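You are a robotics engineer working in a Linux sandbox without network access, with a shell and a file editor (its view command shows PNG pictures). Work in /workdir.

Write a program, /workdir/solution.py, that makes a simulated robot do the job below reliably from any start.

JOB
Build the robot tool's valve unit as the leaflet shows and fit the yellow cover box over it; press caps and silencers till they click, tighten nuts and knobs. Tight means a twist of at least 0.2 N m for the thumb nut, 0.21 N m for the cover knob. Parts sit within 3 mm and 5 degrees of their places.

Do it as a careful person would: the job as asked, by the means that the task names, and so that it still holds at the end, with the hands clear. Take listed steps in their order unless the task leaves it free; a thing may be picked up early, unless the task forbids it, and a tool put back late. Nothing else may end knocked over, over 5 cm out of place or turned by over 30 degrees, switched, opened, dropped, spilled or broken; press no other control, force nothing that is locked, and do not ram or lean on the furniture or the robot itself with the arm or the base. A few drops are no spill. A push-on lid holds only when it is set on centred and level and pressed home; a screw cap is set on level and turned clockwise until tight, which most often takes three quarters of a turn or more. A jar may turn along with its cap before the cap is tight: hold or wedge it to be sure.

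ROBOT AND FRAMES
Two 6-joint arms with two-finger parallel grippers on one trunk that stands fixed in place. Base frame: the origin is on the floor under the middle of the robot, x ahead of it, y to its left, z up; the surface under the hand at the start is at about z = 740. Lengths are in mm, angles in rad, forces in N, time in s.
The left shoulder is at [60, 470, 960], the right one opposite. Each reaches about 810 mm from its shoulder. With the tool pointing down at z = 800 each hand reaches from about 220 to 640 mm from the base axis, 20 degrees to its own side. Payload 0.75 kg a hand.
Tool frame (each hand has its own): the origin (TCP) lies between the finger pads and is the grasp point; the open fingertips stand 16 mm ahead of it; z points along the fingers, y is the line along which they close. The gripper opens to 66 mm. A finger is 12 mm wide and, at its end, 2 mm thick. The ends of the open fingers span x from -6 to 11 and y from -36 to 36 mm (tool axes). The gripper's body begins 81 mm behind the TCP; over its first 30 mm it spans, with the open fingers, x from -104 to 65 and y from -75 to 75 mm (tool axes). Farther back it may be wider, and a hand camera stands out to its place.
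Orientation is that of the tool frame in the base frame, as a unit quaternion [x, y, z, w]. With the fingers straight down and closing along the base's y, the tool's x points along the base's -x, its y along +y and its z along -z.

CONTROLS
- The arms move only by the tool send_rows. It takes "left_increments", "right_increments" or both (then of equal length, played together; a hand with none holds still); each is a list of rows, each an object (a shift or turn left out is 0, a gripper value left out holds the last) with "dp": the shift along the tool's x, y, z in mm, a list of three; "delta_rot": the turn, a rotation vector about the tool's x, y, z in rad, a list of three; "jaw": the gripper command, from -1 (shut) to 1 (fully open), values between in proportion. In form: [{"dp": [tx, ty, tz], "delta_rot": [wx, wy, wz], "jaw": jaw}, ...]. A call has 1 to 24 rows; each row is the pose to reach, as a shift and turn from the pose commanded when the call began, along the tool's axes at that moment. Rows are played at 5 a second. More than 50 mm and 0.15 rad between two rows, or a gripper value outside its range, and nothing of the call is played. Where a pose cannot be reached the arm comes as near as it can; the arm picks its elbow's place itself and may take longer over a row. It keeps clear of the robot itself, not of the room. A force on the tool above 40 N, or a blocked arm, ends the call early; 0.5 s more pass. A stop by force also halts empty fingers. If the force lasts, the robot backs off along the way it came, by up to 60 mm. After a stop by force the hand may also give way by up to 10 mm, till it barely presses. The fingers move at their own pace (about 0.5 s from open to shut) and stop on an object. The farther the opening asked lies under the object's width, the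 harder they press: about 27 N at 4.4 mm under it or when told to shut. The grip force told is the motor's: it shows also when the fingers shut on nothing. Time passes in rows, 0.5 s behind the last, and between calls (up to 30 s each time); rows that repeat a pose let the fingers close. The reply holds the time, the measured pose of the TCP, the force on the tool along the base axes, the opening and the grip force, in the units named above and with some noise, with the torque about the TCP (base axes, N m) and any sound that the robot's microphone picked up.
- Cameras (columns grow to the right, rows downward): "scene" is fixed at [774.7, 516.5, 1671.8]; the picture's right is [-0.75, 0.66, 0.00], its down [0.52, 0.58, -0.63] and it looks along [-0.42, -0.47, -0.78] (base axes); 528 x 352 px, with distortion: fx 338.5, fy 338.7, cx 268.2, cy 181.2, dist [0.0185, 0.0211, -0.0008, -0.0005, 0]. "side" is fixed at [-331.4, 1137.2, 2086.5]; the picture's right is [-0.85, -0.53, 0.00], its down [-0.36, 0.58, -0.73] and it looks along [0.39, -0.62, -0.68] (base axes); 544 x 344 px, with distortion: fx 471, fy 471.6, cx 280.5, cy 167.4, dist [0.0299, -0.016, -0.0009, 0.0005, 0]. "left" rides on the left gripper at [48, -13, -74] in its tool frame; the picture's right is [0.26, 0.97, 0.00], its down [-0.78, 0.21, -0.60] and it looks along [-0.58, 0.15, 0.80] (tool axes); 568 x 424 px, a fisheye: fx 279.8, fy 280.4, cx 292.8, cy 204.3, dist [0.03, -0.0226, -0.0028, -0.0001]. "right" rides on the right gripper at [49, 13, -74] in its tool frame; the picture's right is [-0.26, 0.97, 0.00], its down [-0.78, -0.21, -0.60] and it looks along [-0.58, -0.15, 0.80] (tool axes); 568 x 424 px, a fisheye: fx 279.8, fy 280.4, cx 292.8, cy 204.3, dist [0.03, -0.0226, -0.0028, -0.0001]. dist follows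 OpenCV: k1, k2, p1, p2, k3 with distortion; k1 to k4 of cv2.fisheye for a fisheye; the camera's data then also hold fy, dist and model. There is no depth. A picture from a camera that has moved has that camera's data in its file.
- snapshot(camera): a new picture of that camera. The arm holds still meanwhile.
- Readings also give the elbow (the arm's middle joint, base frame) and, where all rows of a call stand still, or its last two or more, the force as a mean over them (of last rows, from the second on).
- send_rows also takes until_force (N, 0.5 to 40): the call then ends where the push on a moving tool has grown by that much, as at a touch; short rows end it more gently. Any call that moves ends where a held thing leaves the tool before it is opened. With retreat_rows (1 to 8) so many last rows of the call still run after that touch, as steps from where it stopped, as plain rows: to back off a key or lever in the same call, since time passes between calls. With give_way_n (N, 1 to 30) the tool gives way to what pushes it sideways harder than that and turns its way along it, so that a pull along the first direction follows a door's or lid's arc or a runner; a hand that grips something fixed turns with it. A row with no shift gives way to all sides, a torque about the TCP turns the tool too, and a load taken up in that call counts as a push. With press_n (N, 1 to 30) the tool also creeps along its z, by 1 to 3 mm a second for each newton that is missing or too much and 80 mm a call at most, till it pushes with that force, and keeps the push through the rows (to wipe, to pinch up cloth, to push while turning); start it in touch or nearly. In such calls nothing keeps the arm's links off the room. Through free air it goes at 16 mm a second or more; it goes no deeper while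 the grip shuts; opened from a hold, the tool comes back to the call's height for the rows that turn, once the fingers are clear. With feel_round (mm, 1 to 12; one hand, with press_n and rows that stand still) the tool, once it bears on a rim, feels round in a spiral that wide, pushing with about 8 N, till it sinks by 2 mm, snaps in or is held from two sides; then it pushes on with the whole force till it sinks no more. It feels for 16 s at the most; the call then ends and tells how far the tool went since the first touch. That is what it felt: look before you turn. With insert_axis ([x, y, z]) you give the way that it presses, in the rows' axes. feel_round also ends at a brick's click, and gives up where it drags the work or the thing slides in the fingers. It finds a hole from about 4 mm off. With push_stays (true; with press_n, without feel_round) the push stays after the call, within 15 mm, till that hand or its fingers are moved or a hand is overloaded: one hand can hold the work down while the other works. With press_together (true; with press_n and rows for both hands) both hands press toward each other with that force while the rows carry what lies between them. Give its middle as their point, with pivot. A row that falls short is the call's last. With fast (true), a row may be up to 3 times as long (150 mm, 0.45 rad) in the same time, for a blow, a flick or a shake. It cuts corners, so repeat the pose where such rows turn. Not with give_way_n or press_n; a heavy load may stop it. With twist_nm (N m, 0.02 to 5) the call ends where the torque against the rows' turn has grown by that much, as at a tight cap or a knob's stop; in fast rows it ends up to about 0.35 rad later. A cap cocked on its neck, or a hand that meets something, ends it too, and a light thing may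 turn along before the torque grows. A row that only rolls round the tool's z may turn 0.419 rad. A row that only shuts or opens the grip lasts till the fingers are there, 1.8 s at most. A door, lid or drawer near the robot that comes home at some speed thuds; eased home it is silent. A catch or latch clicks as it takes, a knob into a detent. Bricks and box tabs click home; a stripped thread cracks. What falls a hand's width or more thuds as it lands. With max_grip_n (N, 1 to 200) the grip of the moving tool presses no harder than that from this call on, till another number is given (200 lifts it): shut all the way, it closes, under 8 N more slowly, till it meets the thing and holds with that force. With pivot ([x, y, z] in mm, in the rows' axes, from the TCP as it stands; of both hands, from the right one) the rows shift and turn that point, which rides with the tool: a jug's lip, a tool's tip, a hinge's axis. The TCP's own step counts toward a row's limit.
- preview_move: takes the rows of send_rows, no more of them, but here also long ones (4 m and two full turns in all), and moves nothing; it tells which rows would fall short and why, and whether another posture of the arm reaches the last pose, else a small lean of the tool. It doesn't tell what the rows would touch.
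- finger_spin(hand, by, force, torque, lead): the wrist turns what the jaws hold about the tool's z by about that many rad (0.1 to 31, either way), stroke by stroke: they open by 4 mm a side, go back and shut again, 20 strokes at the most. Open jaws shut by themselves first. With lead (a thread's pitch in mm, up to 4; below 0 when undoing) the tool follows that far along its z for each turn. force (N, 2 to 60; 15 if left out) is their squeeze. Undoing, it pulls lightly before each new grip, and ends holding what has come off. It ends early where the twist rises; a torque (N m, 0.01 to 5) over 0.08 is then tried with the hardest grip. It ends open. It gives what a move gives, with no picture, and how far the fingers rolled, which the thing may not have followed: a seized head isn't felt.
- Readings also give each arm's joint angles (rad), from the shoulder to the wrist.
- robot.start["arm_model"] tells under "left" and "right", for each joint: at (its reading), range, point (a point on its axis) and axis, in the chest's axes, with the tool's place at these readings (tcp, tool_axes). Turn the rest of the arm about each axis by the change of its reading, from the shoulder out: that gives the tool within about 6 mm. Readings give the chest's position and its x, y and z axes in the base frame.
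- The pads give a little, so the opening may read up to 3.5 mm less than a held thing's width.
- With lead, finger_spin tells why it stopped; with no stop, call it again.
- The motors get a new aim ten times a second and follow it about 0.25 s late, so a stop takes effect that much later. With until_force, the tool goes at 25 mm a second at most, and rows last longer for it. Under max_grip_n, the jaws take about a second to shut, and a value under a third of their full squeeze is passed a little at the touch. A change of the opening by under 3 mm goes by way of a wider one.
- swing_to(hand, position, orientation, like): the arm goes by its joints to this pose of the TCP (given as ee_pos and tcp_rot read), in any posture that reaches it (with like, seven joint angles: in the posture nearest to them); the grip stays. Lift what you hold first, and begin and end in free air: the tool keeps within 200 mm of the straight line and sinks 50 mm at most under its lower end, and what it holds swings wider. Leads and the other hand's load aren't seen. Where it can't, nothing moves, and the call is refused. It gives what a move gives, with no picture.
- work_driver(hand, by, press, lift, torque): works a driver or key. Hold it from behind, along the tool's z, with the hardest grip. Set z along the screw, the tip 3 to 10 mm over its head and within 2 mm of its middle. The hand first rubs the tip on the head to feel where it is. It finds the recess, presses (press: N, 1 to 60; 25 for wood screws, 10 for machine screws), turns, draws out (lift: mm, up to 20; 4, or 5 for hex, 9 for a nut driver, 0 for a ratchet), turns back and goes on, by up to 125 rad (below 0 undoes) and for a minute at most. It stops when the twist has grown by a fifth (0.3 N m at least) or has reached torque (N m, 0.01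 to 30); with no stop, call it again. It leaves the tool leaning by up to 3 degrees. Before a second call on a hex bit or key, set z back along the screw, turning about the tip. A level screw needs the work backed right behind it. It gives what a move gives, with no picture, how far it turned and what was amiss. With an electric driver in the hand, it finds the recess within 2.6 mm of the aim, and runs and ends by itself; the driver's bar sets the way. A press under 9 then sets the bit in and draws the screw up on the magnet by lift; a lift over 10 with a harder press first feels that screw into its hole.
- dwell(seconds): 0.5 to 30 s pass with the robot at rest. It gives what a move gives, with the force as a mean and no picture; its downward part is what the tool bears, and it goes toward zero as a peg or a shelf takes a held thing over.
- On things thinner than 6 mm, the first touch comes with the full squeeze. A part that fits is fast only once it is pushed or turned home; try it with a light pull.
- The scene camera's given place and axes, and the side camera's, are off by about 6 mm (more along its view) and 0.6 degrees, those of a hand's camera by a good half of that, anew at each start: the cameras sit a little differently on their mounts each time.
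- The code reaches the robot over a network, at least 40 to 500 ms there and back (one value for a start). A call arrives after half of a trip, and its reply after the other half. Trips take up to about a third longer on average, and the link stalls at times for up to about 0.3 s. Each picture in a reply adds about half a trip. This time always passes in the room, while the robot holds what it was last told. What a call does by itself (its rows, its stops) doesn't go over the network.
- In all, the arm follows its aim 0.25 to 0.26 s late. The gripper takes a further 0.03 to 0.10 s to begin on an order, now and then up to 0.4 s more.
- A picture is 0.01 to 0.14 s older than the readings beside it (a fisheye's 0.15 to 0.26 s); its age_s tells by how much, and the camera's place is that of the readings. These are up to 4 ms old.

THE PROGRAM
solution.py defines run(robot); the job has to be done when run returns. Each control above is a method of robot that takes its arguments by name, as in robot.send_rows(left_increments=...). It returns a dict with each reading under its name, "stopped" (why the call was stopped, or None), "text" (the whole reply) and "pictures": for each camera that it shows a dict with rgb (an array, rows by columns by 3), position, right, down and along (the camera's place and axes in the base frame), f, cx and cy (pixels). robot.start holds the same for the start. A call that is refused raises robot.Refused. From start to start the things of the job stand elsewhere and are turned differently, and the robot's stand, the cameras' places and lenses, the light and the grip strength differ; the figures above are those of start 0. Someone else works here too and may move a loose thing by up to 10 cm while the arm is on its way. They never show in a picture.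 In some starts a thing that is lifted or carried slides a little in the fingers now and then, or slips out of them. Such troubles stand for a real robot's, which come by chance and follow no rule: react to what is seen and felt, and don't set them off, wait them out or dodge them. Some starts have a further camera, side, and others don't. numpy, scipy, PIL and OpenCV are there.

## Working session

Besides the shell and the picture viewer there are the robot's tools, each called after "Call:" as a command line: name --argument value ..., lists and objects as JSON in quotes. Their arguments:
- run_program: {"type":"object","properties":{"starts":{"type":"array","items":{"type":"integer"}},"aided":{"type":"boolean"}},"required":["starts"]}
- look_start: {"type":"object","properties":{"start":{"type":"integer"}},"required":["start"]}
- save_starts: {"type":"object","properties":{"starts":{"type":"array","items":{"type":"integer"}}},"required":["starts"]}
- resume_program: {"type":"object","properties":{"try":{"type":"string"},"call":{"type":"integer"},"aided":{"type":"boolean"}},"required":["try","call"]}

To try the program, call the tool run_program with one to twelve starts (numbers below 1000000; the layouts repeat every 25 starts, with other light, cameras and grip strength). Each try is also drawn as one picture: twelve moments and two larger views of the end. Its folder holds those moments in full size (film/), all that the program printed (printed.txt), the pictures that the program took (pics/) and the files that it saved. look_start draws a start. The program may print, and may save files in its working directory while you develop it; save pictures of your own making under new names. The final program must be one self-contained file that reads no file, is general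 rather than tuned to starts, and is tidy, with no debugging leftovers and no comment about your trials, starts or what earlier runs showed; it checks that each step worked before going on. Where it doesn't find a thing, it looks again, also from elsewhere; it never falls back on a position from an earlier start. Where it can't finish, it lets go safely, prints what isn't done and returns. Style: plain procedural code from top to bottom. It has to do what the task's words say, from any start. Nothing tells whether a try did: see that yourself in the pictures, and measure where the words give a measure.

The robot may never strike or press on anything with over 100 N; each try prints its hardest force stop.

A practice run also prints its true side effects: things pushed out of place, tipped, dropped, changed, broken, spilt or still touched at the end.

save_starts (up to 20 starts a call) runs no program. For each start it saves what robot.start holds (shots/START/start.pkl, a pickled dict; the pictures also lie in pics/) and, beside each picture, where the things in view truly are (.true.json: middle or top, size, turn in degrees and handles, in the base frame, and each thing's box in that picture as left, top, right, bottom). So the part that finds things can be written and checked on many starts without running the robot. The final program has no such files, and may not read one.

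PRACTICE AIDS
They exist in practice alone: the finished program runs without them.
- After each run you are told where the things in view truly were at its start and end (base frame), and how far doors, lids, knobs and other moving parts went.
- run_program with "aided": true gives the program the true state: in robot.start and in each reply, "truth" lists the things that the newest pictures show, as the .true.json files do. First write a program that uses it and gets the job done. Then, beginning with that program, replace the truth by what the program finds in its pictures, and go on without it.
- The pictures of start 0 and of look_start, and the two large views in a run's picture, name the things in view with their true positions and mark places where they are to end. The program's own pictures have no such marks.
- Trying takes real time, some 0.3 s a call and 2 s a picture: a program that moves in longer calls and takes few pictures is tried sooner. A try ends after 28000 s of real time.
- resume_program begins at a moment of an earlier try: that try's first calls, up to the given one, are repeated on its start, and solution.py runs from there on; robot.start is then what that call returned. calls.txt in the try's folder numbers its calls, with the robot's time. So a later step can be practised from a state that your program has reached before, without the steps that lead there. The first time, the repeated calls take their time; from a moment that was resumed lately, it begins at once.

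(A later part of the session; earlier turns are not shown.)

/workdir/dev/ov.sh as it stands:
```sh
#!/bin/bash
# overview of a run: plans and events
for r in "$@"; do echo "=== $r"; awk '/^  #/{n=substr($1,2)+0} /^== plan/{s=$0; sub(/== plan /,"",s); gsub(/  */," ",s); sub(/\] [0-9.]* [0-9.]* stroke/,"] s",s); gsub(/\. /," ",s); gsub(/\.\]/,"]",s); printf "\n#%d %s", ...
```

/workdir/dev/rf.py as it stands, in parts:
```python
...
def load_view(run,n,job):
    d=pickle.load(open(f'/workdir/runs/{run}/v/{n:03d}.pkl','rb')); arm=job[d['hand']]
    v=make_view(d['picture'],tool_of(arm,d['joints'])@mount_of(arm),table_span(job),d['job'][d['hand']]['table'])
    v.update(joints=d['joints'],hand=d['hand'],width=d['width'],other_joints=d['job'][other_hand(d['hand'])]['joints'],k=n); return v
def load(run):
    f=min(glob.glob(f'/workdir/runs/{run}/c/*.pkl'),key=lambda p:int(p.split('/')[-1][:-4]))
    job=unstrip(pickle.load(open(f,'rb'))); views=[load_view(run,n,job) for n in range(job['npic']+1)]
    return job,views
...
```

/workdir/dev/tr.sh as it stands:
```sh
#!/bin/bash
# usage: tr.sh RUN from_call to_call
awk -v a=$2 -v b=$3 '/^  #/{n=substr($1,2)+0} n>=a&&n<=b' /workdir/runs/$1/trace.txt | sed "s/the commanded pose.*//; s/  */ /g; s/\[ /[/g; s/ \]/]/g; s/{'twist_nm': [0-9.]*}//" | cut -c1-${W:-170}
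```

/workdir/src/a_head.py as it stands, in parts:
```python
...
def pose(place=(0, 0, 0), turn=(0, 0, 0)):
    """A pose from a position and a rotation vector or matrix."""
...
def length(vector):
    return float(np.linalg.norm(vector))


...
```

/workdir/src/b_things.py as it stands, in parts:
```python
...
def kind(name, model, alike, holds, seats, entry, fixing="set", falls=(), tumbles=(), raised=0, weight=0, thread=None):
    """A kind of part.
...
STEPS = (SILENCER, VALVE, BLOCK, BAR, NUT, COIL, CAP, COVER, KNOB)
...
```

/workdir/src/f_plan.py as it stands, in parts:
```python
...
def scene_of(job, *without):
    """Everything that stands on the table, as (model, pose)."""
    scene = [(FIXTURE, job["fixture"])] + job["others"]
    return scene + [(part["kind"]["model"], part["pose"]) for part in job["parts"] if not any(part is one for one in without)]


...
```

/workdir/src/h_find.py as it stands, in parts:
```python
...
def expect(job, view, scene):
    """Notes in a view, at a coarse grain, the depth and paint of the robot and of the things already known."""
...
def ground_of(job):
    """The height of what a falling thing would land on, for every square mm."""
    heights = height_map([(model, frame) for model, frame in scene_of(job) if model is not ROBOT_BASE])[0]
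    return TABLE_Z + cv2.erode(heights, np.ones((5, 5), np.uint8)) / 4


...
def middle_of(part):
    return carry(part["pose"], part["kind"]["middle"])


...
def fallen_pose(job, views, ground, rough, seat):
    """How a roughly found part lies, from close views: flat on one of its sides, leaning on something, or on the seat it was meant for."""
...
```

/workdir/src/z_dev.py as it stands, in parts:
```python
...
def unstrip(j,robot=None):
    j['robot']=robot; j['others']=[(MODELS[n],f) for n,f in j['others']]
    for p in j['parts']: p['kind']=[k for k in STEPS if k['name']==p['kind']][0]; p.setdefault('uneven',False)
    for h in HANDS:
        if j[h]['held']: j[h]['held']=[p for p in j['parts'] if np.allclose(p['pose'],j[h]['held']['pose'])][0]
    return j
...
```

```bash
cd /workdir && G="===|knob.*final|nut.*final" W=330 dev/ov.sh 025_start401 025_start413 025_start406 025_start421 025_start405 025_start422 025_start418 025_start412; grep -h -B3 -A4 "passed its limit" runs/025_start413/trace.txt | sed "s/the commanded pose.*//; s/  */ /g; s/\[ /[/g; s/ \]/]/g; s/{'twist_nm': [0-9.]*}//; s/(left hand): the force on the tool passed its limit at/L/;s/(right hand): the force on the tool passed its limit at/R/" | cut -c1-200 | head -60
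```

```text
=== 025_start401
#188 thumb nut left cost 2.2 final w 26 tilt 0>0 [276 53 740] [419 173 824] s 315 pull1.5 1.7 2.6 3.5 4.4 5.2 5.4
#250 thumb nut left cost 5.5 final w 26 tilt 8>8 [290 -46 740] [419 21 824] s 135 pull-0.0 0.8 1.1 1.5 1.9 2.2 2.6 3.0 3.4 3.8 4.1 4.5 4.9 5.2 5.6 5.8 6.0 6.0T 6.1T 5.6 5.8 6.0 6.2T 6.2T
#596 knob left cost 2.5 final w 29 tilt 0>0 [250 70 740] [478 192 860] s 315 OOR OOR pull0.1 2.2 3.3 4.4 5.5 6.6 7.1 7.4 7.6T 7.7T
#678 knob right cost 10.5 final w 29 tilt 35>35 [ 574 -121 740] [478 2 860] s 90 STOP pull0.3 0.6 0.9 1.2 1.6 1.9 2.2 2.5 2.8 3.1 3.4 3.7 4.1 4.4 4.7 5.0 5.3 5.6 5.9 6.2 6.6 6.9 7.1 7.4 7.6T 7.7T
=== 025_start413
#199 thumb nut left cost 3.3 final w 26 tilt 16>16 [371 -73 740] [466 179 824] s 315 pull0.6 1.7 2.6 3.5 4.4 5.2 5.4
#260 thumb nut right cost 11.0 final w 26 tilt 35>35 [ 485 -160 740] [466 27 824] s 90 pull2.4 0.5 0.7 1.0 1.2 1.5 1.7 2.0 2.2 2.5 2.7 3.0 3.2 3.5 3.7 4.0 4.2 4.5 4.7 5.0 5.2 5.5 5.7 5.9 6.1 6.3 6.3T 6.4T 5.6 5.8 6.0 6.2T 6.2T
#693 knob left cost 2.3 final w 29 tilt 0>0 [310 230 740] [525 198 860] s 300 pull0.5 2.1 3.1 4.2 5.2 6.2 7.1 7.4 7.6 7.9T 7.9T
#790 knob right cost 12.7 final w 29 tilt 45>45 [618 -73 740] [525 8 860] s 90 STOP pull0.3 0.6 0.9 1.2 1.6 1.9 2.2 2.5 2.8 3.1 3.4 3.7 4.1 4.4 4.7 5.0 5.3 5.6 5.9 6.2 6.6 6.9 7.1 7.4 7.6 7.9 STOP 8.1T STOP 8.3T
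=== 025_start406
#175 thumb nut left cost 3.0 final w 26 tilt 8>8 [584 165 740] [416 176 824] s 300 pull1.6 1.7 2.5 3.3 4.2 5.0 5.3
#230 thumb nut left cost 5.2 final w 26 tilt 16>16 [344 -85 740] [416 24 824] s 165 pull0.3 0.9 1.4 1.8 2.3 2.8 3.2 3.7 4.1 4.6 5.0 5.5 5.7 5.9 6.1 STOP 6.2T 6.3T 5.6 5.8 6.0 6.2 6.3T 6.4T
#526 knob left cost 2.2 final w 29 tilt 0>0 [250 180 740] [475 195 860] s 315 pull0.5 2.2 3.3 4.4 5.5 6.6 7.1 7.4 7.6 7.7T 7.7T
#613 knob right cost 10.5 final w 29 tilt 35>35 [ 589 -133 740] [475 5 860] s 90 pull0.0 0.6 0.9 1.2 1.6 1.9 2.2 2.5 2.8 3.1 3.4 3.7 4.1 4.4 4.7 5.0 5.3 5.6 5.9 6.2 6.6 6.9 7.1 7.4 7.6 7.7T 7.8T
=== 025_start421
#200 thumb nut left cost 2.5 final w 26 tilt 0>0 [290 40 740] [414 126 824] s 315 pull1.1 1.7 2.6 3.5 4.4 5.2 5.4
#260 thumb nut right cost 5.1 final w 26 tilt 8>8 [ 400 -143 740] [414 -26 824] s 165 pull19.5 pull2.3 0.9 1.4 1.8 2.3 2.8 3.2 3.7 4.1 4.6 5.0 5.5 5.7 5.9 6.1 6.2T 6.2T 5.6 5.8 6.0 6.2T 6.2T
#589 knob left cost 2.3 final w 29 tilt 0>0 [250 130 740] [473 145 860] s 300 pull0.5 2.1 3.1 4.2 5.2 6.2 7.1 7.4 7.6T 7.6T
#683 knob right cost 7.2 final w 29 tilt 24>24 [ 420 -150 740] [473 -45 860] s 120 pull0.3 0.8 1.2 1.7 2.1 2.5 2.9 3.3 3.7 4.2 4.6 5.0 5.4 5.8 6.3 6.7 7.1 7.3 7.6T 7.6T
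=== 025_start405
#187 thumb nut left cost 2.3 final w 26 tilt 0>0 [274 85 740] [416 126 824] s 300 pull1.0 1.7 2.5 3.3 4.2 5.0 5.3
#242 thumb nut right cost 5.3 final w 26 tilt 8>8 [ 365 -143 740] [416 -26 824] s 150 pull1.1 0.8 1.2 1.7 2.1 2.5 2.9 3.3 3.7 4.2 4.6 5.0 5.4 5.6 5.8 6.0 6.1T 6.1T 5.6 5.8 6.0 6.2 6.3T 6.4T
#572 knob left cost 2.2 final w 29 tilt 0>0 [250 130 740] [475 145 860] s 315 pull1.0 2.2 3.3 4.4 5.5 6.6 7.1 7.4 7.6T 7.7T
#651 knob right cost 7.5 final w 29 tilt 24>24 [ 509 -143 740] [475 -45 860] s 120 pull0.1 0.8 1.2 1.7 2.1 2.5 2.9 3.3 3.7 4.2 4.6 5.0 5.4 5.8 6.3 6.7 7.1 7.3 7.6 7.6T 7.7T
=== 025_start422
#197 thumb nut left cost 2.8 final w 26 tilt 8>8 [595 216 740] [416 178 824] s 315 pull2.6 1.7 2.6 3.5 4.4 5.2 5.4
#257 thumb nut right cost 9.5 final w 26 tilt 24>24 [593 -68 740] [416 26 824] s 105 pull-0.1 0.6 0.9 1.2 1.5 1.7 2.0 2.3 2.6 2.9 3.2 3.5 3.8 4.1 4.4 4.7 5.0 5.2 5.5 5.7 5.9 6.1 6.2T 6.3T 5.6 5.8 6.0 6.2 6.4 6.6T 6.7T
#647 knob left cost 2.3 final w 29 tilt 0>0 [250 240 740] [475 197 860] s 300 pull2.3 2.1 3.1 4.2 5.2 6.2 7.1 7.4 7.6T 7.7T
#734 knob right cost 10.6 final w 29 tilt 35>35 [ 472 -112 740] [475 7 860] s 90 pull0.1 0.6 0.9 1.2 1.6 1.9 2.2 2.5 2.8 3.1 3.4 3.7 4.1 4.4 4.7 5.0 5.3 5.6 5.9 6.2 6.6 6.9 7.1 7.4 7.6T 7.7T
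=== 025_start418
#182 thumb nut left cost 2.2 final w 26 tilt 0>0 [283 219 740] [428 179 824] s 315 pull1.2 1.7 2.6 3.5 4.4 5.2 5.4
#237 thumb nut left cost 5.6 final w 26 tilt 8>8 [248 158 740] [428 27 824] s 135 pull0.8 0.8 1.1 1.5 1.9 2.2 2.6 3.0 3.4 3.8 4.1 4.5 4.9 5.2 5.6 5.8 6.0 6.2T 6.3T 5.6 5.8 6.0 6.2 6.4 6.6 6.8 7.0 7.1T 7.3T
#599 knob left cost 2.3 final w 29 tilt 0>0 [260 250 740] [487 198 860] s 300 pull1.8 2.1 3.1 4.2 5.2 6.2 7.1 7.4 7.6T 7.7T
#677 knob left cost 10.2 final w 29 tilt 30>30 [260 130 740] [487 8 860] s 90 pull0.1 0.6 0.9 1.2 1.6 1.9 2.2 2.5 2.8 3.1 3.4 3.7 4.1 4.4 4.7 5.0 5.3 5.6 5.9 6.2 6.6 6.9 7.1 7.4 7.6 7.7T 7.8T
=== 025_start412
#207 thumb nut left cost 2.2 final w 26 tilt 0>0 [267 131 740] [410 178 824] s 315 pull1.0 1.7 2.6 3.5 4.4 5.2 5.4
#262 thumb nut left cost 2.5 final w 26 tilt 0>0 [273 -9 740] [410 26 824] s 315 pull5.7 1.7 2.6 3.5 4.4 5.2 5.6 5.8 6.0 6.1T 6.2T 5.6 5.8 6.0 6.2T 6.2T
#566 knob left cost 2.2 final w 29 tilt 0>0 [240 250 740] [469 197 860] s 315 pull0.3 2.2 3.3 4.4 5.5 6.6 7.1 7.4 7.6T 7.7T
#646 knob right cost 10.6 final w 29 tilt 35>35 [ 543 -198 740] [469 7 860] s 90 pull0.1 0.6 0.9 1.2 1.6 1.9 2.2 2.5 2.8 3.1 3.4 3.7 4.1 4.4 4.7 5.0 5.3 5.6 5.9 6.2 6.6 6.9 7.1 7.4 7.6 7.7T 7.8T
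 fixture 0.00 0 [0. 0. 0. 0. 0. 0.] [2.5 2.5 2.5 0.3 0.3 0.3]
 #802 t=1603 r 4 seat_part/come_down [524. -0.5 888.3] off [-0.7 0. -2.6] 0.6 deg F [3. 3. 3.] Tz 0.14 w 29.3 g 32.6 
 #803 t=1604 r 4 seat_part/come_down [524.1 -1.2 888.7] off [-0.6 -0.7 -2.2] 0.3 deg F [11. 7. 4.] Tz 0.21 w 29.3 g 32.6 
 #804 t=1606 r 4 seat_part/come_down [524.1 -2.4 888.9] off [-0.6 -1.9 -2.] 0.5 deg F [-1. 1. -3.] Tz 0.15 w 29.1 g 32.3 stopped in row 4 R 40 N (the readings are from after the stop); 
 #805 t=1608 r 4 seat_part/come_down [525.6 1.4 906.3] off [0.9 1.9 15.4] 2.0 deg F [7. 4. 3.] Tz 0.25 w 29.1 g 32.7 
 #806 t=1609 r 5 seat_part/come_down [525.6 -0.4 896.9] off [0.9 0.1 6.] 0.6 deg F [3. 4. 4.] Tz 0.24 w 29.1 g 31.8 
 #807 t=1611 r 6 start_thread/lower [524.7 -1.6 889.] off [-0. -1.1 3.6] 0.2 deg F [-10. -8. 10.] Tz -0.3 w 29.1 g 31.7 
 left [-0. -1.1 7.92]
--
 #1016 t=1994 r 4 screw_down/come_down [522.5 1.2 877.7] off [-2.1 0.9 -3.3] 0.3 deg F [4. 3. 2.] Tz -0.04 w 38.5 g 0.0 
 #1017 t=1996 r 4 screw_down/come_down [523.3 -0.2 881.] off [-1.3 -0.5 0.] 0.3 deg F [-4. -1. 4.] Tz -0.02 w 38.4 g 0.1 
 #1018 t=1997 r 1 t/screw_down/set_fingers [524.4 -0.5 880.8] off [-0.2 -0.8 -0.2] 0.4 deg F [6. 5. 3.] Tz 0.45 w 29.2 g 31.7 
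 #1019 t=2000 r 11 screw_down/stroke [512.3 -0.4 880.2] off [-5.1 -5.6 -0.8] 14.1 deg F [-0. 3. 5.] Tz -0.38 w 26.9 g 32.1  stopped in row 11 R 40 N (the readings are from after the stop); 
 rolled 6.5 narrower 2.3 False
 stroke 0.98 True sunk 8.1 height -1.1
 #1020 t=2002 r 1 t/screw_down/set_fingers [512.9 -0.9 880.2] off [-4.5 -6.1 -0.8] 14.1 deg F [3. 4. 2.] Tz -0.13 w 38.9 g 0.0 
 #1021 t=2004 r 5 screw_down/turn_back [529.4 -0.3 901.8] off [4.8 -0.6 16.8] 2.5 deg F [-16. -11. 1.] Tz 0.01 w 38.9 g 0.1 {'fast': True} 
--
 #1025 t=2010 r 4 screw_down/come_down [523.9 2.5 880.8] off [-0.7 2.2 -0.2] 0.5 deg F [3. 3. 5.] Tz 0.23 w 38.6 g 0.1 
 #1026 t=2011 r 4 screw_down/come_down [524.7 0.7 880.8] off [0.1 0.4 -0.2] 0.4 deg F [1. 1. 4.] Tz 0.09 w 38.6 g 0.0 
 #1027 t=2012 r 1 t/screw_down/set_fingers [524.7 0.8 880.5] off [0.1 0.5 -0.5] 0.3 deg F [14. 9. 6.] Tz 0.35 w 29.1 g 31.9 
 #1028 t=2016 r 11 screw_down/stroke [512.8 -0.3 879.8] off [-4.6 -5.5 -1.2] 15.4 deg F [-2. 1. 5.] Tz -0.34 w 27.2 g 32.1  stopped in row 10 R 40 N (the readings are from after the stop); 
 rolled 7.1 narrower 1.9 False
 stroke 0.98 True sunk 8.3 height -1.5
 #1029 t=2018 r 1 put/let_go/set_fingers [512.4 -0.5 879.4] off [-5. -5.7 -1.6] 15.2 deg F [-2. -3. -0.] Tz 0.03 w 38.9 g 0.0 
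 #1030 t=2019 r 3 let_go/rise [512.7 1.2 931.] off [0.3 1.7 16.6] 2.1 deg F [-0. 1. -8.] Tz 0.06 w 38.9 g 0.1 
```

```bash
cd /workdir && G="===|LOST|SLIP|OOR|thud" W=330 dev/ov.sh 025_start402 025_start405 025_start401 025_start400 025_start406 025_start412 025_start413 025_start416 025_start418 025_start421 025_start422; cat dev/t82.py dev/rf.py dev/dr.py | head -120
```

```text
=== 025_start402
#164 thumb nut left cost 3.1 final w 26 tilt 16>16 [526 76 740] [367 127 824] s 330 STOP SLIPPED LOST
#188 thumb nut left cost 2.9 final w 26 tilt 8>8 [508 82 740] [367 127 824] s 300 pull11.0 SLIPPED LOST
#229 thumb nut left cost 2.9 final w 26 tilt 8>8 [502 89 740] [367 127 824] s 300 SLIPPED LOST
#261 thumb nut left cost 2.8 final w 26 tilt 8>8 [510 98 740] [367 127 824] s 300 pull11.4 pull11.9 SLIPPED STOP LOST
#412 thumb nut right cost 2.2 final w 26 tilt 0>0 [ 250 -130 740] [367 -25 824] s 315 OOR OOR OOR pull0.1 1.7 2.6 3.5 4.4 5.2 5.6 5.8 6.0 6.1T 6.2T 5.6 5.8 6.0 6.2T 6.2T
#555 coil left cost 1.4 final w 26 tilt 16>16 [675 413 740] [396 67 816] s 0 LOST
=== 025_start405
#46 silencer left cost 0.7 final w 15 tilt 8>8 [340 313 740] [483 82 778] s 0 STOP <thud> SLIPPED LOST
#467 cap left cost 1.3 final w 18 tilt 0>0 [242 456 740] [445 66 840] s 0 OOR OOR OOR <snap>
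#518 cover right cost 12.3 REGRIP w 11 tilt 0>0 [ 520 -324 740] [ 270 -110 747] s 0 LOST
=== 025_start401
#100 valve left cost 0.8 final w 54 tilt 8>8 [411 413 740] [435 113 780] s 0 SLIPPED STOP LOST
#511 cover right cost 10.9 REGRIP w 11 tilt 0>0 [ 534 -331 740] [270 -60 747] s 0 SLIPPED STOP LOST
#596 knob left cost 2.5 final w 29 tilt 0>0 [250 70 740] [478 192 860] s 315 OOR OOR pull0.1 2.2 3.3 4.4 5.5 6.6 7.1 7.4 7.6T 7.7T
=== 025_start400
#524 knob left cost 5.2 final w 29 tilt 8>8 [230 -60 740] [426 44 860] s 150 SLIPPED STOP LOST 0.6 1.1 1.7 2.3 2.9 3.4 4.0 4.6 5.2 5.7 6.3 6.9 7.1 7.4 7.6T 7.7T
=== 025_start406
=== 025_start412
=== 025_start413
=== 025_start416
#119 valve left cost 8.6 REGRIP w 22 tilt 24>24 [596 103 740] [290 -10 740] s 0 SLIPPED STOP LOST
#144 valve left cost 7.8 REGRIP w 54 tilt 30>30 [596 106 740] [270 50 740] s 0 SLIPPED STOP LOST
#486 coil left cost 3.0 final w 26 tilt 24>24 [244 401 740] [447 -48 816] s 0 STOP SLIPPED LOST
#568 cap right cost 1.6 final w 18 tilt 8>8 [235 1 740] [447 -48 840] s 0 LOST
#634 cover right cost 7.8 final w 11 tilt 37>37 [ 420 -290 740] [447 -0 752] s 0 LOST
=== 025_start418
#457 cap left cost 1.0 final w 18 tilt 0>0 [245 280 740] [457 151 840] s 0 LOST
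=== 025_start421
#426 coil left cost 0.9 final w 26 tilt 8>8 [407 454 740] [443 66 816] s 0 STOP SLIPPED LOST
=== 025_start422
exec(open('/workdir/dev/dr.py').read())
sel=sys.argv[1:]
for d in cases():
    t=d['truth']
    if sel and not any(s==d['id'] or s in d['kind'] for s in sel): continue
    job,views,kind=open_case(d); t0=time.time()
    for v in views: expect(job,v,scene_of(job))
    ground=ground_of(job); R=fallen_finds(views[:3],ground,kind)
    s='%-5s %-8s'%(d['id'],d['kind'][-8:])+' '.join('%s%.1f/%d'%('*' if t and length(middle_of(r)-t['centre'])<20 else middle_of(r).round() if not t else '',r['total']/r['area'],r['area']) for r in R[:3])
    if t and len(views)>3:
        r=[r for r in R if length(middle_of(r)-t['centre'])<20]
        if r:
            f=fallen_pose(job,views[3:],ground,r[0],pose())
            tilt=np.degrees(np.arccos(np.clip(f['pose'][2,2],-1,1))); e=middle_of(f)-t['centre']
            dt=abs(tilt-t['tilt']); dt=min(dt,abs(180-tilt-t['tilt'])) if kind in(BAR,COIL) else dt
            s+=' -> err %s tilt %.0f/%d mean %.1f sh %.2f %s'%(e.round(1),tilt,t['tilt'],f['total']/f['area'],f['share'],'BAD' if dt>8 or length(e)>4 else '')
            if sel:
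                for g in S.fallen_pose.finds: s+='\n      %s tilt %.0f total %.0f sh %.2f n %d'%((middle_of(g)-t['centre']).round(1),np.degrees(np.arccos(np.clip(g['pose'][2,2],-1,1))),g['total'],g['share'],g['uneven'])
        else: s+=' MISSED %s'%t['centre']
    print(s,'%.1fs'%(time.time()-t0),flush=True)
# re-run the finding on a run's survey pictures
import sys,os,pickle,glob,time; sys.path.insert(0,'/workdir'); sys.path.insert(0,'/workdir/dev'); os.chdir('/workdir/tmp')
import solution as S
from solution import *
np.set_printoptions(precision=2,suppress=True,linewidth=200)
def load_view(run,n,job):
    d=pickle.load(open(f'/workdir/runs/{run}/v/{n:03d}.pkl','rb')); arm=job[d['hand']]
    v=make_view(d['picture'],tool_of(arm,d['joints'])@mount_of(arm),table_span(job),d['job'][d['hand']]['table'])
    v.update(joints=d['joints'],hand=d['hand'],width=d['width'],other_joints=d['job'][other_hand(d['hand'])]['joints'],k=n); return v
def load(run):
    f=min(glob.glob(f'/workdir/runs/{run}/c/*.pkl'),key=lambda p:int(p.split('/')[-1][:-4]))
    job=unstrip(pickle.load(open(f,'rb'))); views=[load_view(run,n,job) for n in range(job['npic']+1)]
    return job,views
def crops(views,p,R=30,K=3,most=12):
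    from cam import tile
    ims=[]
    for v in views:
        u=project(v,np.array(p,float))
        if in_picture(v,u,0):
            im=cv2.getRectSubPix(v['rgb'],(2*R,2*R),tuple(u.tolist())); im=cv2.resize((255*(im/255.)**.75).astype(np.uint8),None,fx=K,fy=K,interpolation=cv2.INTER_CUBIC)
            cv2.putText(im,str(v['k']),(4,16),0,.55,(255,255,0),2); ims.append(im)
    return ims[:most]
exec(open('/workdir/dev/rf.py').read())
from cam import tile
def cases():
    for f in sorted(glob.glob('/workdir/runs/020_*/d/*.pkl')):
        d=pickle.load(open(f,'rb')); d['run']=f.split('/')[3]; d['id']=d['run'][9:]+':'+f[-6:-4]; yield d
def open_case(d):
    j=pickle.loads(pickle.dumps(d['job'])); old=[(n,f) for n,f in j['others'] if n[0]=='X']; j['others']=[o for o in j['others'] if o[0][0]!='X']
    job=unstrip(j)
    # earlier dropped things are masked out
    for e in cases():
        if e['run']==d['run'] and e['id']<d['id'] and e['truth']:
            t=e['truth']; k=[k for k in STEPS if k['name']==e['kind']][0]
            if t['tilt']<10 or t['tilt']>170 and k is BAR: 
                F=pose((*t['centre'][:2],t['foot_top_z'][0]),Z*(t['yaw']+90)*DEG); job['others'].append((k['model'],F))
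            else:
                r=max(t['size'])/2; job['others'].append(([box((-r,r),(-r,r),(-30,t['foot_top_z'][1]-t['centre'][2]),OTHER)],pose(t['centre'])))
    return job,[load_view(d['run'],n,job) for n in d['pics']],[k for k in STEPS if k['name']==d['kind']][0]
```

```bash
cd /workdir && W=250 dev/ov.sh 025_start402 | head -30; W=175 dev/tr.sh 025_start402 164 232 | grep -v "fixture\|genexpr\|picture\|support"
```

```text
=== 025_start402
#46 silencer left cost 0.7 final w 15 tilt 8>8 [527 146 740] [434 83 778] s 0 <snap>
#63 silencer right cost 2.4 final w 15 tilt 24>24 [525 -2 740] [434 19 778] s 0 <snap>
#80 valve left cost 1.2 final w 54 tilt 0>0 [586 310 740] [383 99 780] s 0
#98 valve left cost 1.0 final w 54 tilt 8>8 [505 525 740] [383 67 780] s 0
#115 valve left cost 5.1 final w 22 tilt 24>24 [582 119 740] [383 3 780] s 0 rub
#132 blanking block left cost 0.9 final w 54 tilt 8>8 [415 250 740] [383 35 780] s 0
#148 clamp bar left cost 2.5 final w 18 tilt 0>0 [241 312 752] [367 51 816] s 0
#164 thumb nut left cost 3.1 final w 26 tilt 16>16 [526 76 740] [367 127 824] s 330 STOP SLIPPED LOST
#188 thumb nut left cost 2.9 final w 26 tilt 8>8 [508 82 740] [367 127 824] s 300 pull11.0 SLIPPED LOST
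#229 thumb nut left cost 2.9 final w 26 tilt 8>8 [502 89 740] [367 127 824] s 300 SLIPPED LOST
#261 thumb nut left cost 2.8 final w 26 tilt 8>8 [510 98 740] [367 127 824] s 300 pull11.4 pull11.9 SLIPPED STOP LOST
#307 thumb nut right cost 9.0 REGRIP w 26 tilt 16>16 [ 207 -160 740] [230 20 740] s 0
#321 thumb nut left cost 2.8 final w 26 tilt 8>8 [230 20 740] [367 127 824] s 315 pull1.1 1.7 2.6 3.5 4.4 5.2 5.4
#380 thumb nut left cost 20.9 REGRIP w 26 tilt 0>15 [515 105 752] [230 20 753] s 0
#395 thumb nut right cost 11.1 REGRIP w 26 tilt 45>45 [230 20 753] [ 250 -130 740] s 0
#412 thumb nut right cost 2.2 final w 26 tilt 0>0 [ 250 -130 740] [367 -25 824] s 315 OOR OOR OOR pull0.1 1.7 2.6 3.5 4.4 5.2 5.6 5.8 6.0 6.1T 6.2T 5.6 5.8 6.0 6.2T 6.2T
#538 coil left cost 0.7 final w 26 tilt 0>0 [355 313 740] [396 99 816] s 0
#555 coil left cost 1.4 final w 26 tilt 16>16 [675 413 740] [396 67 816] s 0 LOST
#570 coil left cost 1.5 final w 26 tilt 16>16 [681 470 740] [396 67 816] s 0
#588 coil left cost 2.0 final w 26 tilt 24>24 [682 326 740] [396 3 816] s 0
#603 cap left cost 0.9 final w 18 tilt 0>0 [293 391 740] [396 99 840] s 0 <snap>
#621 cap left cost 1.1 final w 18 tilt 8>8 [574 203 740] [396 67 840] s 0 <snap>
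#636 cap left cost 1.4 final w 18 tilt 8>8 [225 183 740] [396 3 840] s 0 <snap>
#651 cover right cost 13.7 REGRIP w 11 tilt 0>0 [ 377 -346 740] [ 490 -230 740] s 0
#664 cover right cost 8.1 final w 11 tilt 37>37 [ 490 -230 740] [396 51 752] s 0 m6.2 m0.5
#690 knob left cost 2.5 final w 29 tilt 0>0 [230 -55 740] [426 146 860] s 315 pull0.2 2.2 3.3 4.4 5.5 6.6 7.1 7.4 7.6T 7.7T
#768 knob right cost 4.7 final w 29 tilt 8>8 [ 363 -127 740] [426 -44 860] s 165 pull0.3 1.1 1.7 2.3 2.9 3.4 4.0 4.6 5.2 5.7 6.3 6.9 7.1 7.4 7.6 7.7T 7.7T
 fit clamp bar 0.86 81 [0.21 0.53 0.98 -1.07 0.32 0.41] [0.32 2.39 1.27 1.13 3.41 0.23]
CHECKPOINT 164 cpu 73 real 634
== plan thumb nut left cost 3.1 final w 26 tilt 16>16 [526. 76. 740.] [367. 127. 824.] 42.0 36.0 stroke 330
 #165 t=379 l 16 pick/travel [527.4 79.5 797.5] off [2.4 1. 2.9] 0.4 deg F [-1. 1. 4.] Tz -0.02 w 65.9 g 0.1 
 fit thumb nut 0.82 30 [0.02 -0.05 -0.24 -0. -0. 0.] [0.27 0.24 1.09 0.4 0.4 0.06]
 #167 t=382 l 5 pick/come_down [524.7 79.2 780.1] off [-0.3 0.8 -0.3] 0.3 deg F [3. -1. 4.] Tz -0.12 w 41.7 g 0.0 
 #168 t=383 l 3 make_move/pick [525.9 77.5 761.7] off [0.9 -0.9 2.4] 0.3 deg F [-2. 1. 4.] Tz -0.1 w 41.7 g 0.1 
 #169 t=384 l 1 make_move/pick [523.1 79.2 758.] off [-1.8 0.8 -1.4] 0.4 deg F [-9. 7. 4.] Tz 0.06 w 41.7 g 0.1 
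 #170 t=385 l 1 ke_move/pick/set_fingers [523.1 79.6 757.6] off [-1.8 1.2 -1.8] 0.6 deg F [-10. 8. 4.] Tz 0.08 w 24.2 g 32.5 
 #171 t=386 l 3 pick/rise [522.1 80.5 784.2] off [-1. 0.8 -3.4] 0.6 deg F [1. -2. -7.] Tz 0.05 w 25.3 g 0.1 
 #172 t=387 l 18 put/travel [521.8 79.6 786.9] off [156.7 -51.6 -86.6] 15.0 deg F [-0. 0. 2.] Tz -0.08 w 0.0 g 26.2 stopped in row 1 (left hand): the held thing left the tool;
 SLIPPED or stuck
 #173 t=388 l 1 ove/put_back/set_fingers [522. 79.4 786.9] off [156.9 -51.8 -86.6] 15.0 deg F [2. -1. 2.] Tz -0.07 w 0.0 g 25.4 
 #174 t=389 l 1 _move/let_go/set_fingers [522. 79.4 786.8] off [156.9 -51.8 -86.7] 14.9 deg F [1. -1. 2.] Tz -0.09 w 0.0 g 26.0 
 #175 t=391 l 6 let_go/rise [525.6 78.7 857.] off [3.6 -0.6 10.2] 1.5 deg F [1. -0. -7.] Tz 0.08 w 0.0 g 26.0 
 LOST thumb nut [522.98 75.29 747.5]
 rough [509.18 80.56 747.52] mean 2.6 1251.0
 close [507.87 81.71 747.52] tilt 0 mean 2.7 share 0.57 False
== plan thumb nut left cost 2.9 final w 26 tilt 8>8 [508. 82. 740.] [367. 127. 824.] 42.0 36.0 stroke 300
 #189 t=425 l 7 pick/travel [506.7 81.7 793.3] off [0.3 -0.3 -1.6] 0.2 deg F [-2. 2. 4.] Tz -0.02 w 65.9 g 0.0 
 fit thumb nut 0.43 18 [0.29 -0.79 -0.01 0. -0. 0.] [0.65 0.34 1.08 0.4 0.4 0.06]
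 #191 t=427 l 5 pick/come_down [505.5 82.3 780.6] off [-1.1 1.1 -0.3] 0.4 deg F [-7. 7. 4.] Tz -0.02 w 41.9 g 0.0 
 #192 t=428 l 3 make_move/pick [506.6 81.3 760.3] off [-0.1 0. 0.4] 0.2 deg F [-12. 11. 4.] Tz -0.02 w 41.9 g 0.0 
 #193 t=430 l 1 ke_move/pick/set_fingers [507.1 81. 759.9] off [0.4 -0.3 -0.] 0.3 deg F [-16. 15. 3.] Tz 0.01 w 24.5 g 33.2 
 #194 t=431 l 3 pick/rise [506.1 80.6 786.6] off [-1. -0.3 -3.3] 0.5 deg F [2. -3. -7.] Tz -0.03 w 24.5 g 32.4 
 #195 t=437 l 24 put/travel [375.3 121.8 908.2] off [7.6 -4.1 32.7] 6.2 deg F [14. -14. -2.] Tz 0.03 w 22.5 g 32.7 
 #196 t=439 l 5 put/travel [366.9 126.1 875.3] off [-0.8 0.2 -0.2] 0.3 deg F [2. -2. 5.] Tz 0.03 w 22.5 g 33.0 
 #197 t=440 l 2 put/seat_part [368.8 126. 863.6] off [1.1 0.1 -0.] 0.3 deg F [2. -2. 5.] Tz 0.04 w 22.5 g 32.5 
 fit thumb nut 0.31 14 [-0.12 -0.1 -0.13 -0.04 -0.14 0.02] [0.46 0.34 0.88 1.17 2.58 1.19]
 fit thumb nut 0.36 17 [-1.36 0.14 -1.88 0.28 -0.79 -0.07] [1. 0.35 1.5 1.81 2.64 1.99]
 #199 t=442 l 4 seat_part/come_down [366.8 125.6 855.6] off [-0.9 -0.2 0.6] 0.3 deg F [2. -2. 4.] Tz -0.01 w 22.5 g 32.5 
 #200 t=444 l 5 start_thread/lower [367.4 126. 851.1] off [-0.4 0.2 1.6] 0.2 deg F [-1. -0. 12.] Tz 0.0 w 22.5 g 33.5 
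 left [-0.36 0.2 7.]
 #201 t=449 l 24 start_thread/stroke [365.7 131.1 850.3] off [-3.1 4. -0.7] 136.3 deg F [-7. 8. 1.] Tz -0.08 w 22.5 g 32.7  
 #202 t=454 l 20 start_thread/stroke [370.2 126. 850.3] off [1.3 -1.1 -0.7] 0.2 deg F [-8. 9. 1.] Tz 0.05 w 22.5 g 32.8  
 rolled 2.1 narrower 0.0 False
 #203 t=455 l 3 start_thread/is_fast [371.8 123.5 861.4] off [1.6 -2.5 8.] 0.8 deg F [1. -1. -8.] Tz -0.02 w 22.5 g 33.0 
 pulled up by 11.0 with 8
 #204 t=459 l 16 start_thread/turn_back [367.9 125.1 858.9] off [0.2 -0.7 -0.2] 0.2 deg F [-10. 11. -0.] Tz -0.01 w 22.5 g 33.4 {'fast': True} 
 #205 t=460 l 1 put/seat_part [367. 127.4 862.] off [-0.7 1.5 -1.7] 0.4 deg F [12. -14. -3.] Tz 0.04 w 22.5 g 33.0 
 fit thumb nut 0.38 21 [0.03 -0.01 -0.04 0.06 -0.45 -0.01] [0.57 0.29 0.8 1.12 1.76 1.19]
 fit thumb nut 0.47 22 [1.82 0.34 -1.42 0.15 -3.09 -0.12] [0.79 0.39 1.29 1.75 2.52 1.97]
 #207 t=463 l 5 seat_part/come_down [368.3 126.9 853.9] off [0.2 -0.6 2.1] 0.4 deg F [2. -2. 4.] Tz -0.01 w 22.5 g 32.8 
 #208 t=464 l 4 seat_part/come_down [369.5 126.8 853.7] off [1.4 -0.7 1.8] 0.4 deg F [1. -3. 4.] Tz 0.04 w 22.5 g 33.2 
 #209 t=466 l 4 seat_part/come_down [368. 127.1 852.6] off [-0.1 -0.4 0.8] 0.3 deg F [1. -2. 4.] Tz -0.09 w 22.5 g 32.9 
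 #210 t=468 l 5 start_thread/lower [371.1 129.5 847.3] off [2.9 2. 1.] 0.4 deg F [-3. 4. 9.] Tz 0.0 w 15.0 g 33.0 
 SLIPPED or stuck
 #211 t=468 l 1 ove/put_back/set_fingers [371. 129.4 847.3] off [2.8 1.9 1.] 0.4 deg F [-3. 4. 10.] Tz 0.02 w 15.0 g 33.4 
 #212 t=474 l 24 put_back/travel [506.4 81.9 910.3] off [0.1 -0.1 90.4] 0.4 deg F [-20. 17. -4.] Tz 0.01 w 14.3 g 33.1 
 #213 t=476 l 5 put_back/travel [506.8 81.8 819.4] off [0.4 -0.3 -0.5] 0.2 deg F [4. -4. 4.] Tz 0.02 w 14.3 g 33.1 
 #214 t=479 l 12 make_move/put_back [506.6 81.2 760.9] off [-0.3 -0.6 0.9] 0.3 deg F [1. -2. 4.] Tz 0.05 w 14.3 g 33.1 {'until_force': 12} 
 #215 t=481 l 1 ove/put_back/set_fingers [506.1 80.8 760.4] off [-0.7 -1. 0.5] 0.5 deg F [-3. 2. 0.] Tz -0.04 w 41.7 g 0.1 
 #216 t=482 l 1 _move/let_go/set_fingers [506.2 80.8 760.5] off [-0.6 -1. 0.6] 0.5 deg F [-3. 2. -1.] Tz -0.02 w 41.7 g 0.0 
 #217 t=484 l 6 let_go/rise [505.7 81.3 818.] off [-0.4 0.5 -2.6] 0.5 deg F [1. -0. -8.] Tz 0.0 w 41.7 g 0.1 
 LOST thumb nut [506.82 81.06 747.5]
 rough [504.45 87.91 751.55] mean 2.6 1170.0
 close [502.38 89.42 747.52] tilt 0 mean 2.5 share 0.51 False
== plan thumb nut left cost 2.9 final w 26 tilt 8>8 [502. 89. 740.] [367. 127. 824.] 42.0 36.0 stroke 300
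 #230 t=512 l 2 pick/travel [500.9 91.1 794.] off [0. 1.6 -0.9] 0.2 deg F [2. -3. 5.] Tz -0.01 w 65.8 g 0.1 
 fit thumb nut 0.41 17 [0.09 0.28 0.08 -0. -0. 0.] [0.75 0.4 1.08 0.4 0.4 0.06]
 #232 t=514 l 5 pick/come_down [500.4 89.7 780.9] off [-0.5 0. -0.1] 0.1 deg F [2. -3. 4.] Tz -0.01 w 41.8 g 0.1 
```

```bash
cd /workdir && cat > dev/t91.py <<'EOF'
# re-run the close look for a fallen part: RUN kind first-last@x,y,z ...
exec(open('/workdir/dev/rf.py').read())
run=sys.argv[1]; kind=[k for k in STEPS if sys.argv[2] in k['name']][0]
for a in sys.argv[3:]:
    r,p=a.split('@'); n0,n1=map(int,r.split('-')); p=np.array(eval(p),float)
    job=unstrip(pickle.load(open(f'/workdir/runs/{run}/v/{n1:03d}.pkl','rb'))['job'])
    job['parts']=[q for q in job['parts'] if not(q['kind'] is kind and length(middle_of(q)-p)<25)]
    views=[load_view(run,n,job) for n in range(n0,n1+1)]
    for v in views: expect(job,v,scene_of(job))
    rough=dict(kind=kind,pose=pose(p-kind['middle']))
    f=fallen_pose(job,views,ground_of(job),rough,pose())
    print(a,'->',middle_of(f).round(1),'tilt %.0f'%np.degrees(np.arccos(f['pose'][2,2])),'sh %.2f'%f['share'],'mean %.1f'%(f['total']/f['area']))
    for g in S.fallen_pose.finds: print('      %s tilt %.0f total %.0f sh %.2f n %d'%((middle_of(g)).round(1),np.degrees(np.arccos(np.clip(g['pose'][2,2],-1,1))),g['total'],g['share'],g['uneven']))
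EOF
python dev/t91.py 025_start402 nut 45-47@508,81,748 54-56@503,88,748 62-64@510,98,748; grep -n "close" runs/025_start402/trace.txt; python dev/t82.py | cut -c1-150
```

```text
45-47@508,81,748 -> [507.9  81.7 747.5] tilt 0 sh 0.53 mean 2.7
      [507.9  81.7 747.5] tilt 0 total 13750 sh 0.53 n 0
      [505.5  81.7 752.2] tilt 90 total 11390 sh 0.43 n 0
      [508.8  85.3 752.2] tilt 90 total 11447 sh 0.43 n 0
      [507.2  83.7 749.6] tilt 39 total 13707 sh 0.45 n 0
      [507.1  82.3 749.6] tilt 39 total 12326 sh 0.37 n 0
      [509.5  80.5 747.5] tilt 180 total 13433 sh 0.52 n 0
54-56@503,88,748 -> [501.3  91.1 749.6] tilt 39 sh 0.63 mean 2.8
      [502.4  89.5 747.5] tilt 0 total 12268 sh 0.49 n 0
      [502.7  89.1 752.2] tilt 90 total 11154 sh 0.35 n 0
      [501.3  93.  752.2] tilt 90 total 10822 sh 0.42 n 0
      [502.6  87.8 749.6] tilt 39 total 12037 sh 0.46 n 0
      [501.3  91.1 749.6] tilt 39 total 12980 sh 0.63 n 0
      [503.8  88.7 747.5] tilt 180 total 12361 sh 0.44 n 0
62-64@510,98,748 -> [507.9  99.3 749.6] tilt 39 sh 0.64 mean 2.8
      [509.4  98.7 747.5] tilt 0 total 11434 sh 0.47 n 0
      [510.   98.7 752.2] tilt 90 total 10951 sh 0.36 n 0
      [506.8 100.2 752.2] tilt 90 total 11193 sh 0.39 n 0
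      [507.9  99.3 749.6] tilt 39 total 12142 sh 0.64 n 0
      [510.7  98.7 749.6] tilt 39 total 11185 sh 0.48 n 0
      [510.9  98.2 747.5] tilt 180 total 11570 sh 0.44 n 0
304:   close [507.87  81.71 747.52] tilt 0 mean 2.7 share 0.57 False
361:   close [502.38  89.42 747.52] tilt 0 mean 2.5 share 0.51 False
403:   close [509.87  98.26 747.52] tilt 0 mean 2.3 share 0.45 False
468:   close [512.08  98.51 752.2 ] tilt 90 mean 2.9 share 0.66 False
821:   close [681.12 469.59 752.02] tilt 0 mean 2.5 share 0.97 False
15:00 humb nut*2.8/1242 1.5/576 0.7/1107 -> err [0.8 1.2 0.5] tilt 0/0 mean 2.9 sh 0.87  2.1s
15:01 lamp bar*2.4/7758 1.1/5148 -> err [ 0.3 -0.6  4.2] tilt 2/179 mean 2.8 sh 0.64 BAD 1.3s
15:02 coil    *2.0/1395 -> err [-1.7  1.6  0. ] tilt 0/0 mean 2.5 sh 0.99  1.2s
15:03 knob    *2.3/1647 0.8/1098 1.3/225 -> err [1.6 0.7 0.2] tilt 0/0 mean 2.8 sh 0.87  2.1s
15:04 coil    *2.0/1611 0.4/891 1.1/297 -> err [0.8 1.  0. ] tilt 0/0 mean 2.5 sh 0.99  1.4s
15:05 cap     *3.2/675 -> err [0.5 0.4 0. ] tilt 0/0 mean 3.1 sh 0.80  1.6s
15:07 coil    *2.1/1017 -> err [0.1 1.3 0. ] tilt 0/0 mean 2.2 sh 0.98  1.0s
15:08 valve   *2.4/3753 -> err [-0.9  1.8  0. ] tilt 0/0 mean 2.3 sh 0.77  4.4s
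15:09 silencer[452. 265. 758.]2.2/864 0.6s
15:10 cap     *3.1/549 -> err [1.1 1.2 0. ] tilt 0/0 mean 3.1 sh 0.76  1.3s
15:11 knob    [ 560. -164.  749.]2.6/1638 0.9s
15:12 humb nut*3.0/1116 1.8/153 0.9/279 -> err [1.  2.  0.5] tilt 0/0 mean 3.0 sh 0.89  1.8s
15:13 ng block*3.0/3303 -> err [ 0.6  1.6 -0.2] tilt 180/180 mean 3.1 sh 0.85  2.3s
15:14 cap     *2.6/297 0.7/450 0.7/225 -> err [ 4.4 -0.4 -3. ] tilt 0/86 mean 3.1 sh 0.61 BAD 1.5s
15:15 valve   *1.9/2781 1.8/2619 -> err [-0.2  0.7 -0. ] tilt 79/77 mean 2.6 sh 0.78  8.3s
15:16 valve   *2.6/4662 0.3/1881 -> err [-0.8  1.9 -0.3] tilt 90/90 mean 2.5 sh 0.78  5.8s
16:00 coil    *2.0/1539 -> err [1.5 0.9 0. ] tilt 0/0 mean 2.7 sh 1.00  1.2s
16:01 silencer[618. 412. 750.]2.8/1071 0.7s
16:02 humb nut2.1/1206 0.3/711 1.7/54 MISSED [265.0, -132.0, 747.0] 1.1s
16:03 valve   *3.0/4860 -> err [0.2 0.4 1.1] tilt 91/90 mean 2.9 sh 0.83  9.7s
16:05 humb nut*1.0/1215 0.5/1080 -> err [2.2 0.3 0.5] tilt 0/0 mean 2.9 sh 0.78  2.4s
16:06 lamp bar*2.1/7794 -> err [ 3.2  1.2 -1.1] tilt 0/180 mean 2.8 sh 0.93  1.5s
16:07 cap     *3.2/684 -> err [0.9 0.9 0. ] tilt 0/0 mean 3.1 sh 0.77  1.5s
16:08 silencer*2.2/864 -> err [ 3.   0.7 -0.5] tilt 95/96 mean 2.7 sh 0.74  1.4s
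16:09 valve   *2.3/2277 -> err [-0.   0.  -0.3] tilt 90/90 mean 2.8 sh 0.78  6.3s
16:10 knob    [ 284. -208.  750.]1.9/1692 0.8s
16:11 coil    *1.6/1665 0.3/1737 -> err [1. 1. 0.] tilt 0/0 mean 2.3 sh 0.87  2.0s
16:12 ng block*3.2/3753 -> err [ 1.4  0.8 -0.2] tilt 0/0 mean 3.2 sh 0.93  3.3s
16:13 valve   *2.4/3042 -> err [2.4 1.1 0. ] tilt 0/0 mean 2.5 sh 0.87  6.6s
16:14 cap     *3.2/648 -> err [2.6 0.8 0. ] tilt 0/0 mean 3.1 sh 0.86  1.7s
16:16 cap     *2.8/450 0.9/207 -> err [1.2 1.1 0. ] tilt 180/180 mean 3.0 sh 0.92  1.9s
2:00  ng block*2.8/3933 -> err [-0.1  1.2 -0.2] tilt 0/0 mean 3.2 sh 0.90  4.0s
2:01  coil    *2.4/1494 -> err [0.3 1.1 0. ] tilt 0/0 mean 2.7 sh 0.96  1.3s
2:02  coil     0.6s
2:03  knob     0.7s
2:04  coil    *1.9/891 -> err [0.7 1.1 0.8] tilt 90/90 mean 2.5 sh 0.97  1.3s
2:05  cap     *3.2/630 1.2/99 -> err [-0.6  1.5  0. ] tilt 0/0 mean 3.2 sh 0.86  1.6s
2:06  cap     *3.2/702 1.5/171 -> err [-0.5  1.8  0. ] tilt 0/0 mean 3.2 sh 0.83  1.8s
2:08  valve   *2.3/4149 -> err [-0.9  1.9 -0.3] tilt 90/90 mean 2.9 sh 0.87  6.4s
2:09  lamp bar*2.2/7560 -> err [-0.3  1.6  0.6] tilt 15/15 mean 2.7 sh 0.86  1.4s
2:10  silencer*2.9/711 -> err [-0.5  0.8 -0.5] tilt 180/180 mean 2.5 sh 0.66  1.4s
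2:11  valve   *1.5/3780 0.4/1440 -> err [-0.1  1.4 -0.3] tilt 90/90 mean 2.7 sh 0.76  5.8s
2:12  silencer[389.  68. 799.]2.2/1665 [508.  84. 759.]1.0/657 0.9s
2:13  knob    *1.8/1593 -> err [ 2.2 -0.3 -2. ] tilt 90/92 mean 1.9 sh 0.46  2.7s
2:14  valve   *2.8/3654 -> err [-1.   1.7  0. ] tilt 0/0 mean 2.8 sh 0.92  6.4s
2:15  humb nut2.8/1044 1.1/441 0.8/288 MISSED [516.0, 78.0, 747.0] 1.5s
7:00  knob    [524. -40. 750.]2.7/1422 1.1s
7:01  coil    *2.5/1764 2.0/909 -> err [-0.7 -1.3  0.8] tilt 90/90 mean 2.7 sh 0.97  1.9s
7:02  cap     *3.2/666 -> err [-0.5 -1.4  0. ] tilt 0/0 mean 3.1 sh 0.81  1.3s
7:03  humb nut*2.9/1152 1.5/162 -> err [-1.1 -1.6  0.5] tilt 0/0 mean 3.0 sh 0.78  2.3s
7:04  ng block*3.1/3033 -> err [-1.2 -1.4 -0.4] tilt 90/90 mean 3.2 sh 0.87  3.1s
7:05  valve   *2.4/3681 0.5/3024 -> err [-0.9 -1.7  0. ] tilt 0/0 mean 2.4 sh 0.93  6.8s
7:06  silencer2.9/837 *2.6/324 0.4/819 -> err [-0.9 -1.  -0.5] tilt 95/96 mean 3.1 sh 0.96  1.6s
7:07  lamp bar*2.3/5103 -> err [-1.  -2.1 -0.4] tilt 0/0 mean 2.9 sh 0.98  1.3s
7:08  coil    *2.0/1773 2.2/720 -> err [-0.9 -1.   0. ] tilt 0/0 mean 1.9 sh 0.70  1.9s
7:09  cap     *3.2/630 -> err [-1.2 -1.2  0. ] tilt 0/0 mean 3.2 sh 0.88  1.3s
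7:10  knob    *1.9/1620 2.3/333 -> err [ 0.2 -1.7  0.2] tilt 0/0 mean 2.8 sh 0.96  2.6s
7:11  cap     *3.1/693 0.4/711 -> err [-0.1 -1.8  0. ] tilt 180/180 mean 2.9 sh 0.86  2.1s
7:12  coil    *2.0/1629 2.2/729 -> err [-0.5 -1.1  0. ] tilt 0/0 mean 2.7 sh 1.00  1.5s
7:13  valve   2.0/1566 0.7/4446 2.5s
7:15  valve   *2.2/3951 0.9/1872 0.4/1035 -> err [-1.2 -2.3  0. ] tilt 0/0 mean 2.3 sh 0.83  5.8s
7:16  humb nut*3.0/1188 1.1/720 0.3/1098 -> err [-0.7 -2.   0.5] tilt 0/0 mean 3.0 sh 0.86  2.1s
```

```bash
cd /workdir && cat dev/t87.py; python dev/t87.py 025_start402 45-48@508,82,748 54-57@502,90,748 62-65@509,99,748
```

```text
exec(open('/workdir/dev/rf.py').read())
from cam import tile
run=sys.argv[1]; ims=[]
def vw(n):
    d=pickle.load(open(f'/workdir/runs/{run}/v/{n:03d}.pkl','rb')); job=unstrip(d['job']); return job,load_view(run,n,job)
for a in sys.argv[2:]:
    ns,p=a.split('@'); p=[float(x) for x in p.split(',')]
    for n in (range(int(ns.split('-')[0]),int(ns.split('-')[-1])+1)):
        job,v=vw(n); q=p if len(p)==3 else carry(tool_of(job[v['hand']],v['joints']),PAD)
        ims+=crops([v],q,int(os.environ.get('R',45)),int(os.environ.get('K',2)))
tile(ims,int(os.environ.get('N',6)),'/workdir/tmp/a.png',1)
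```

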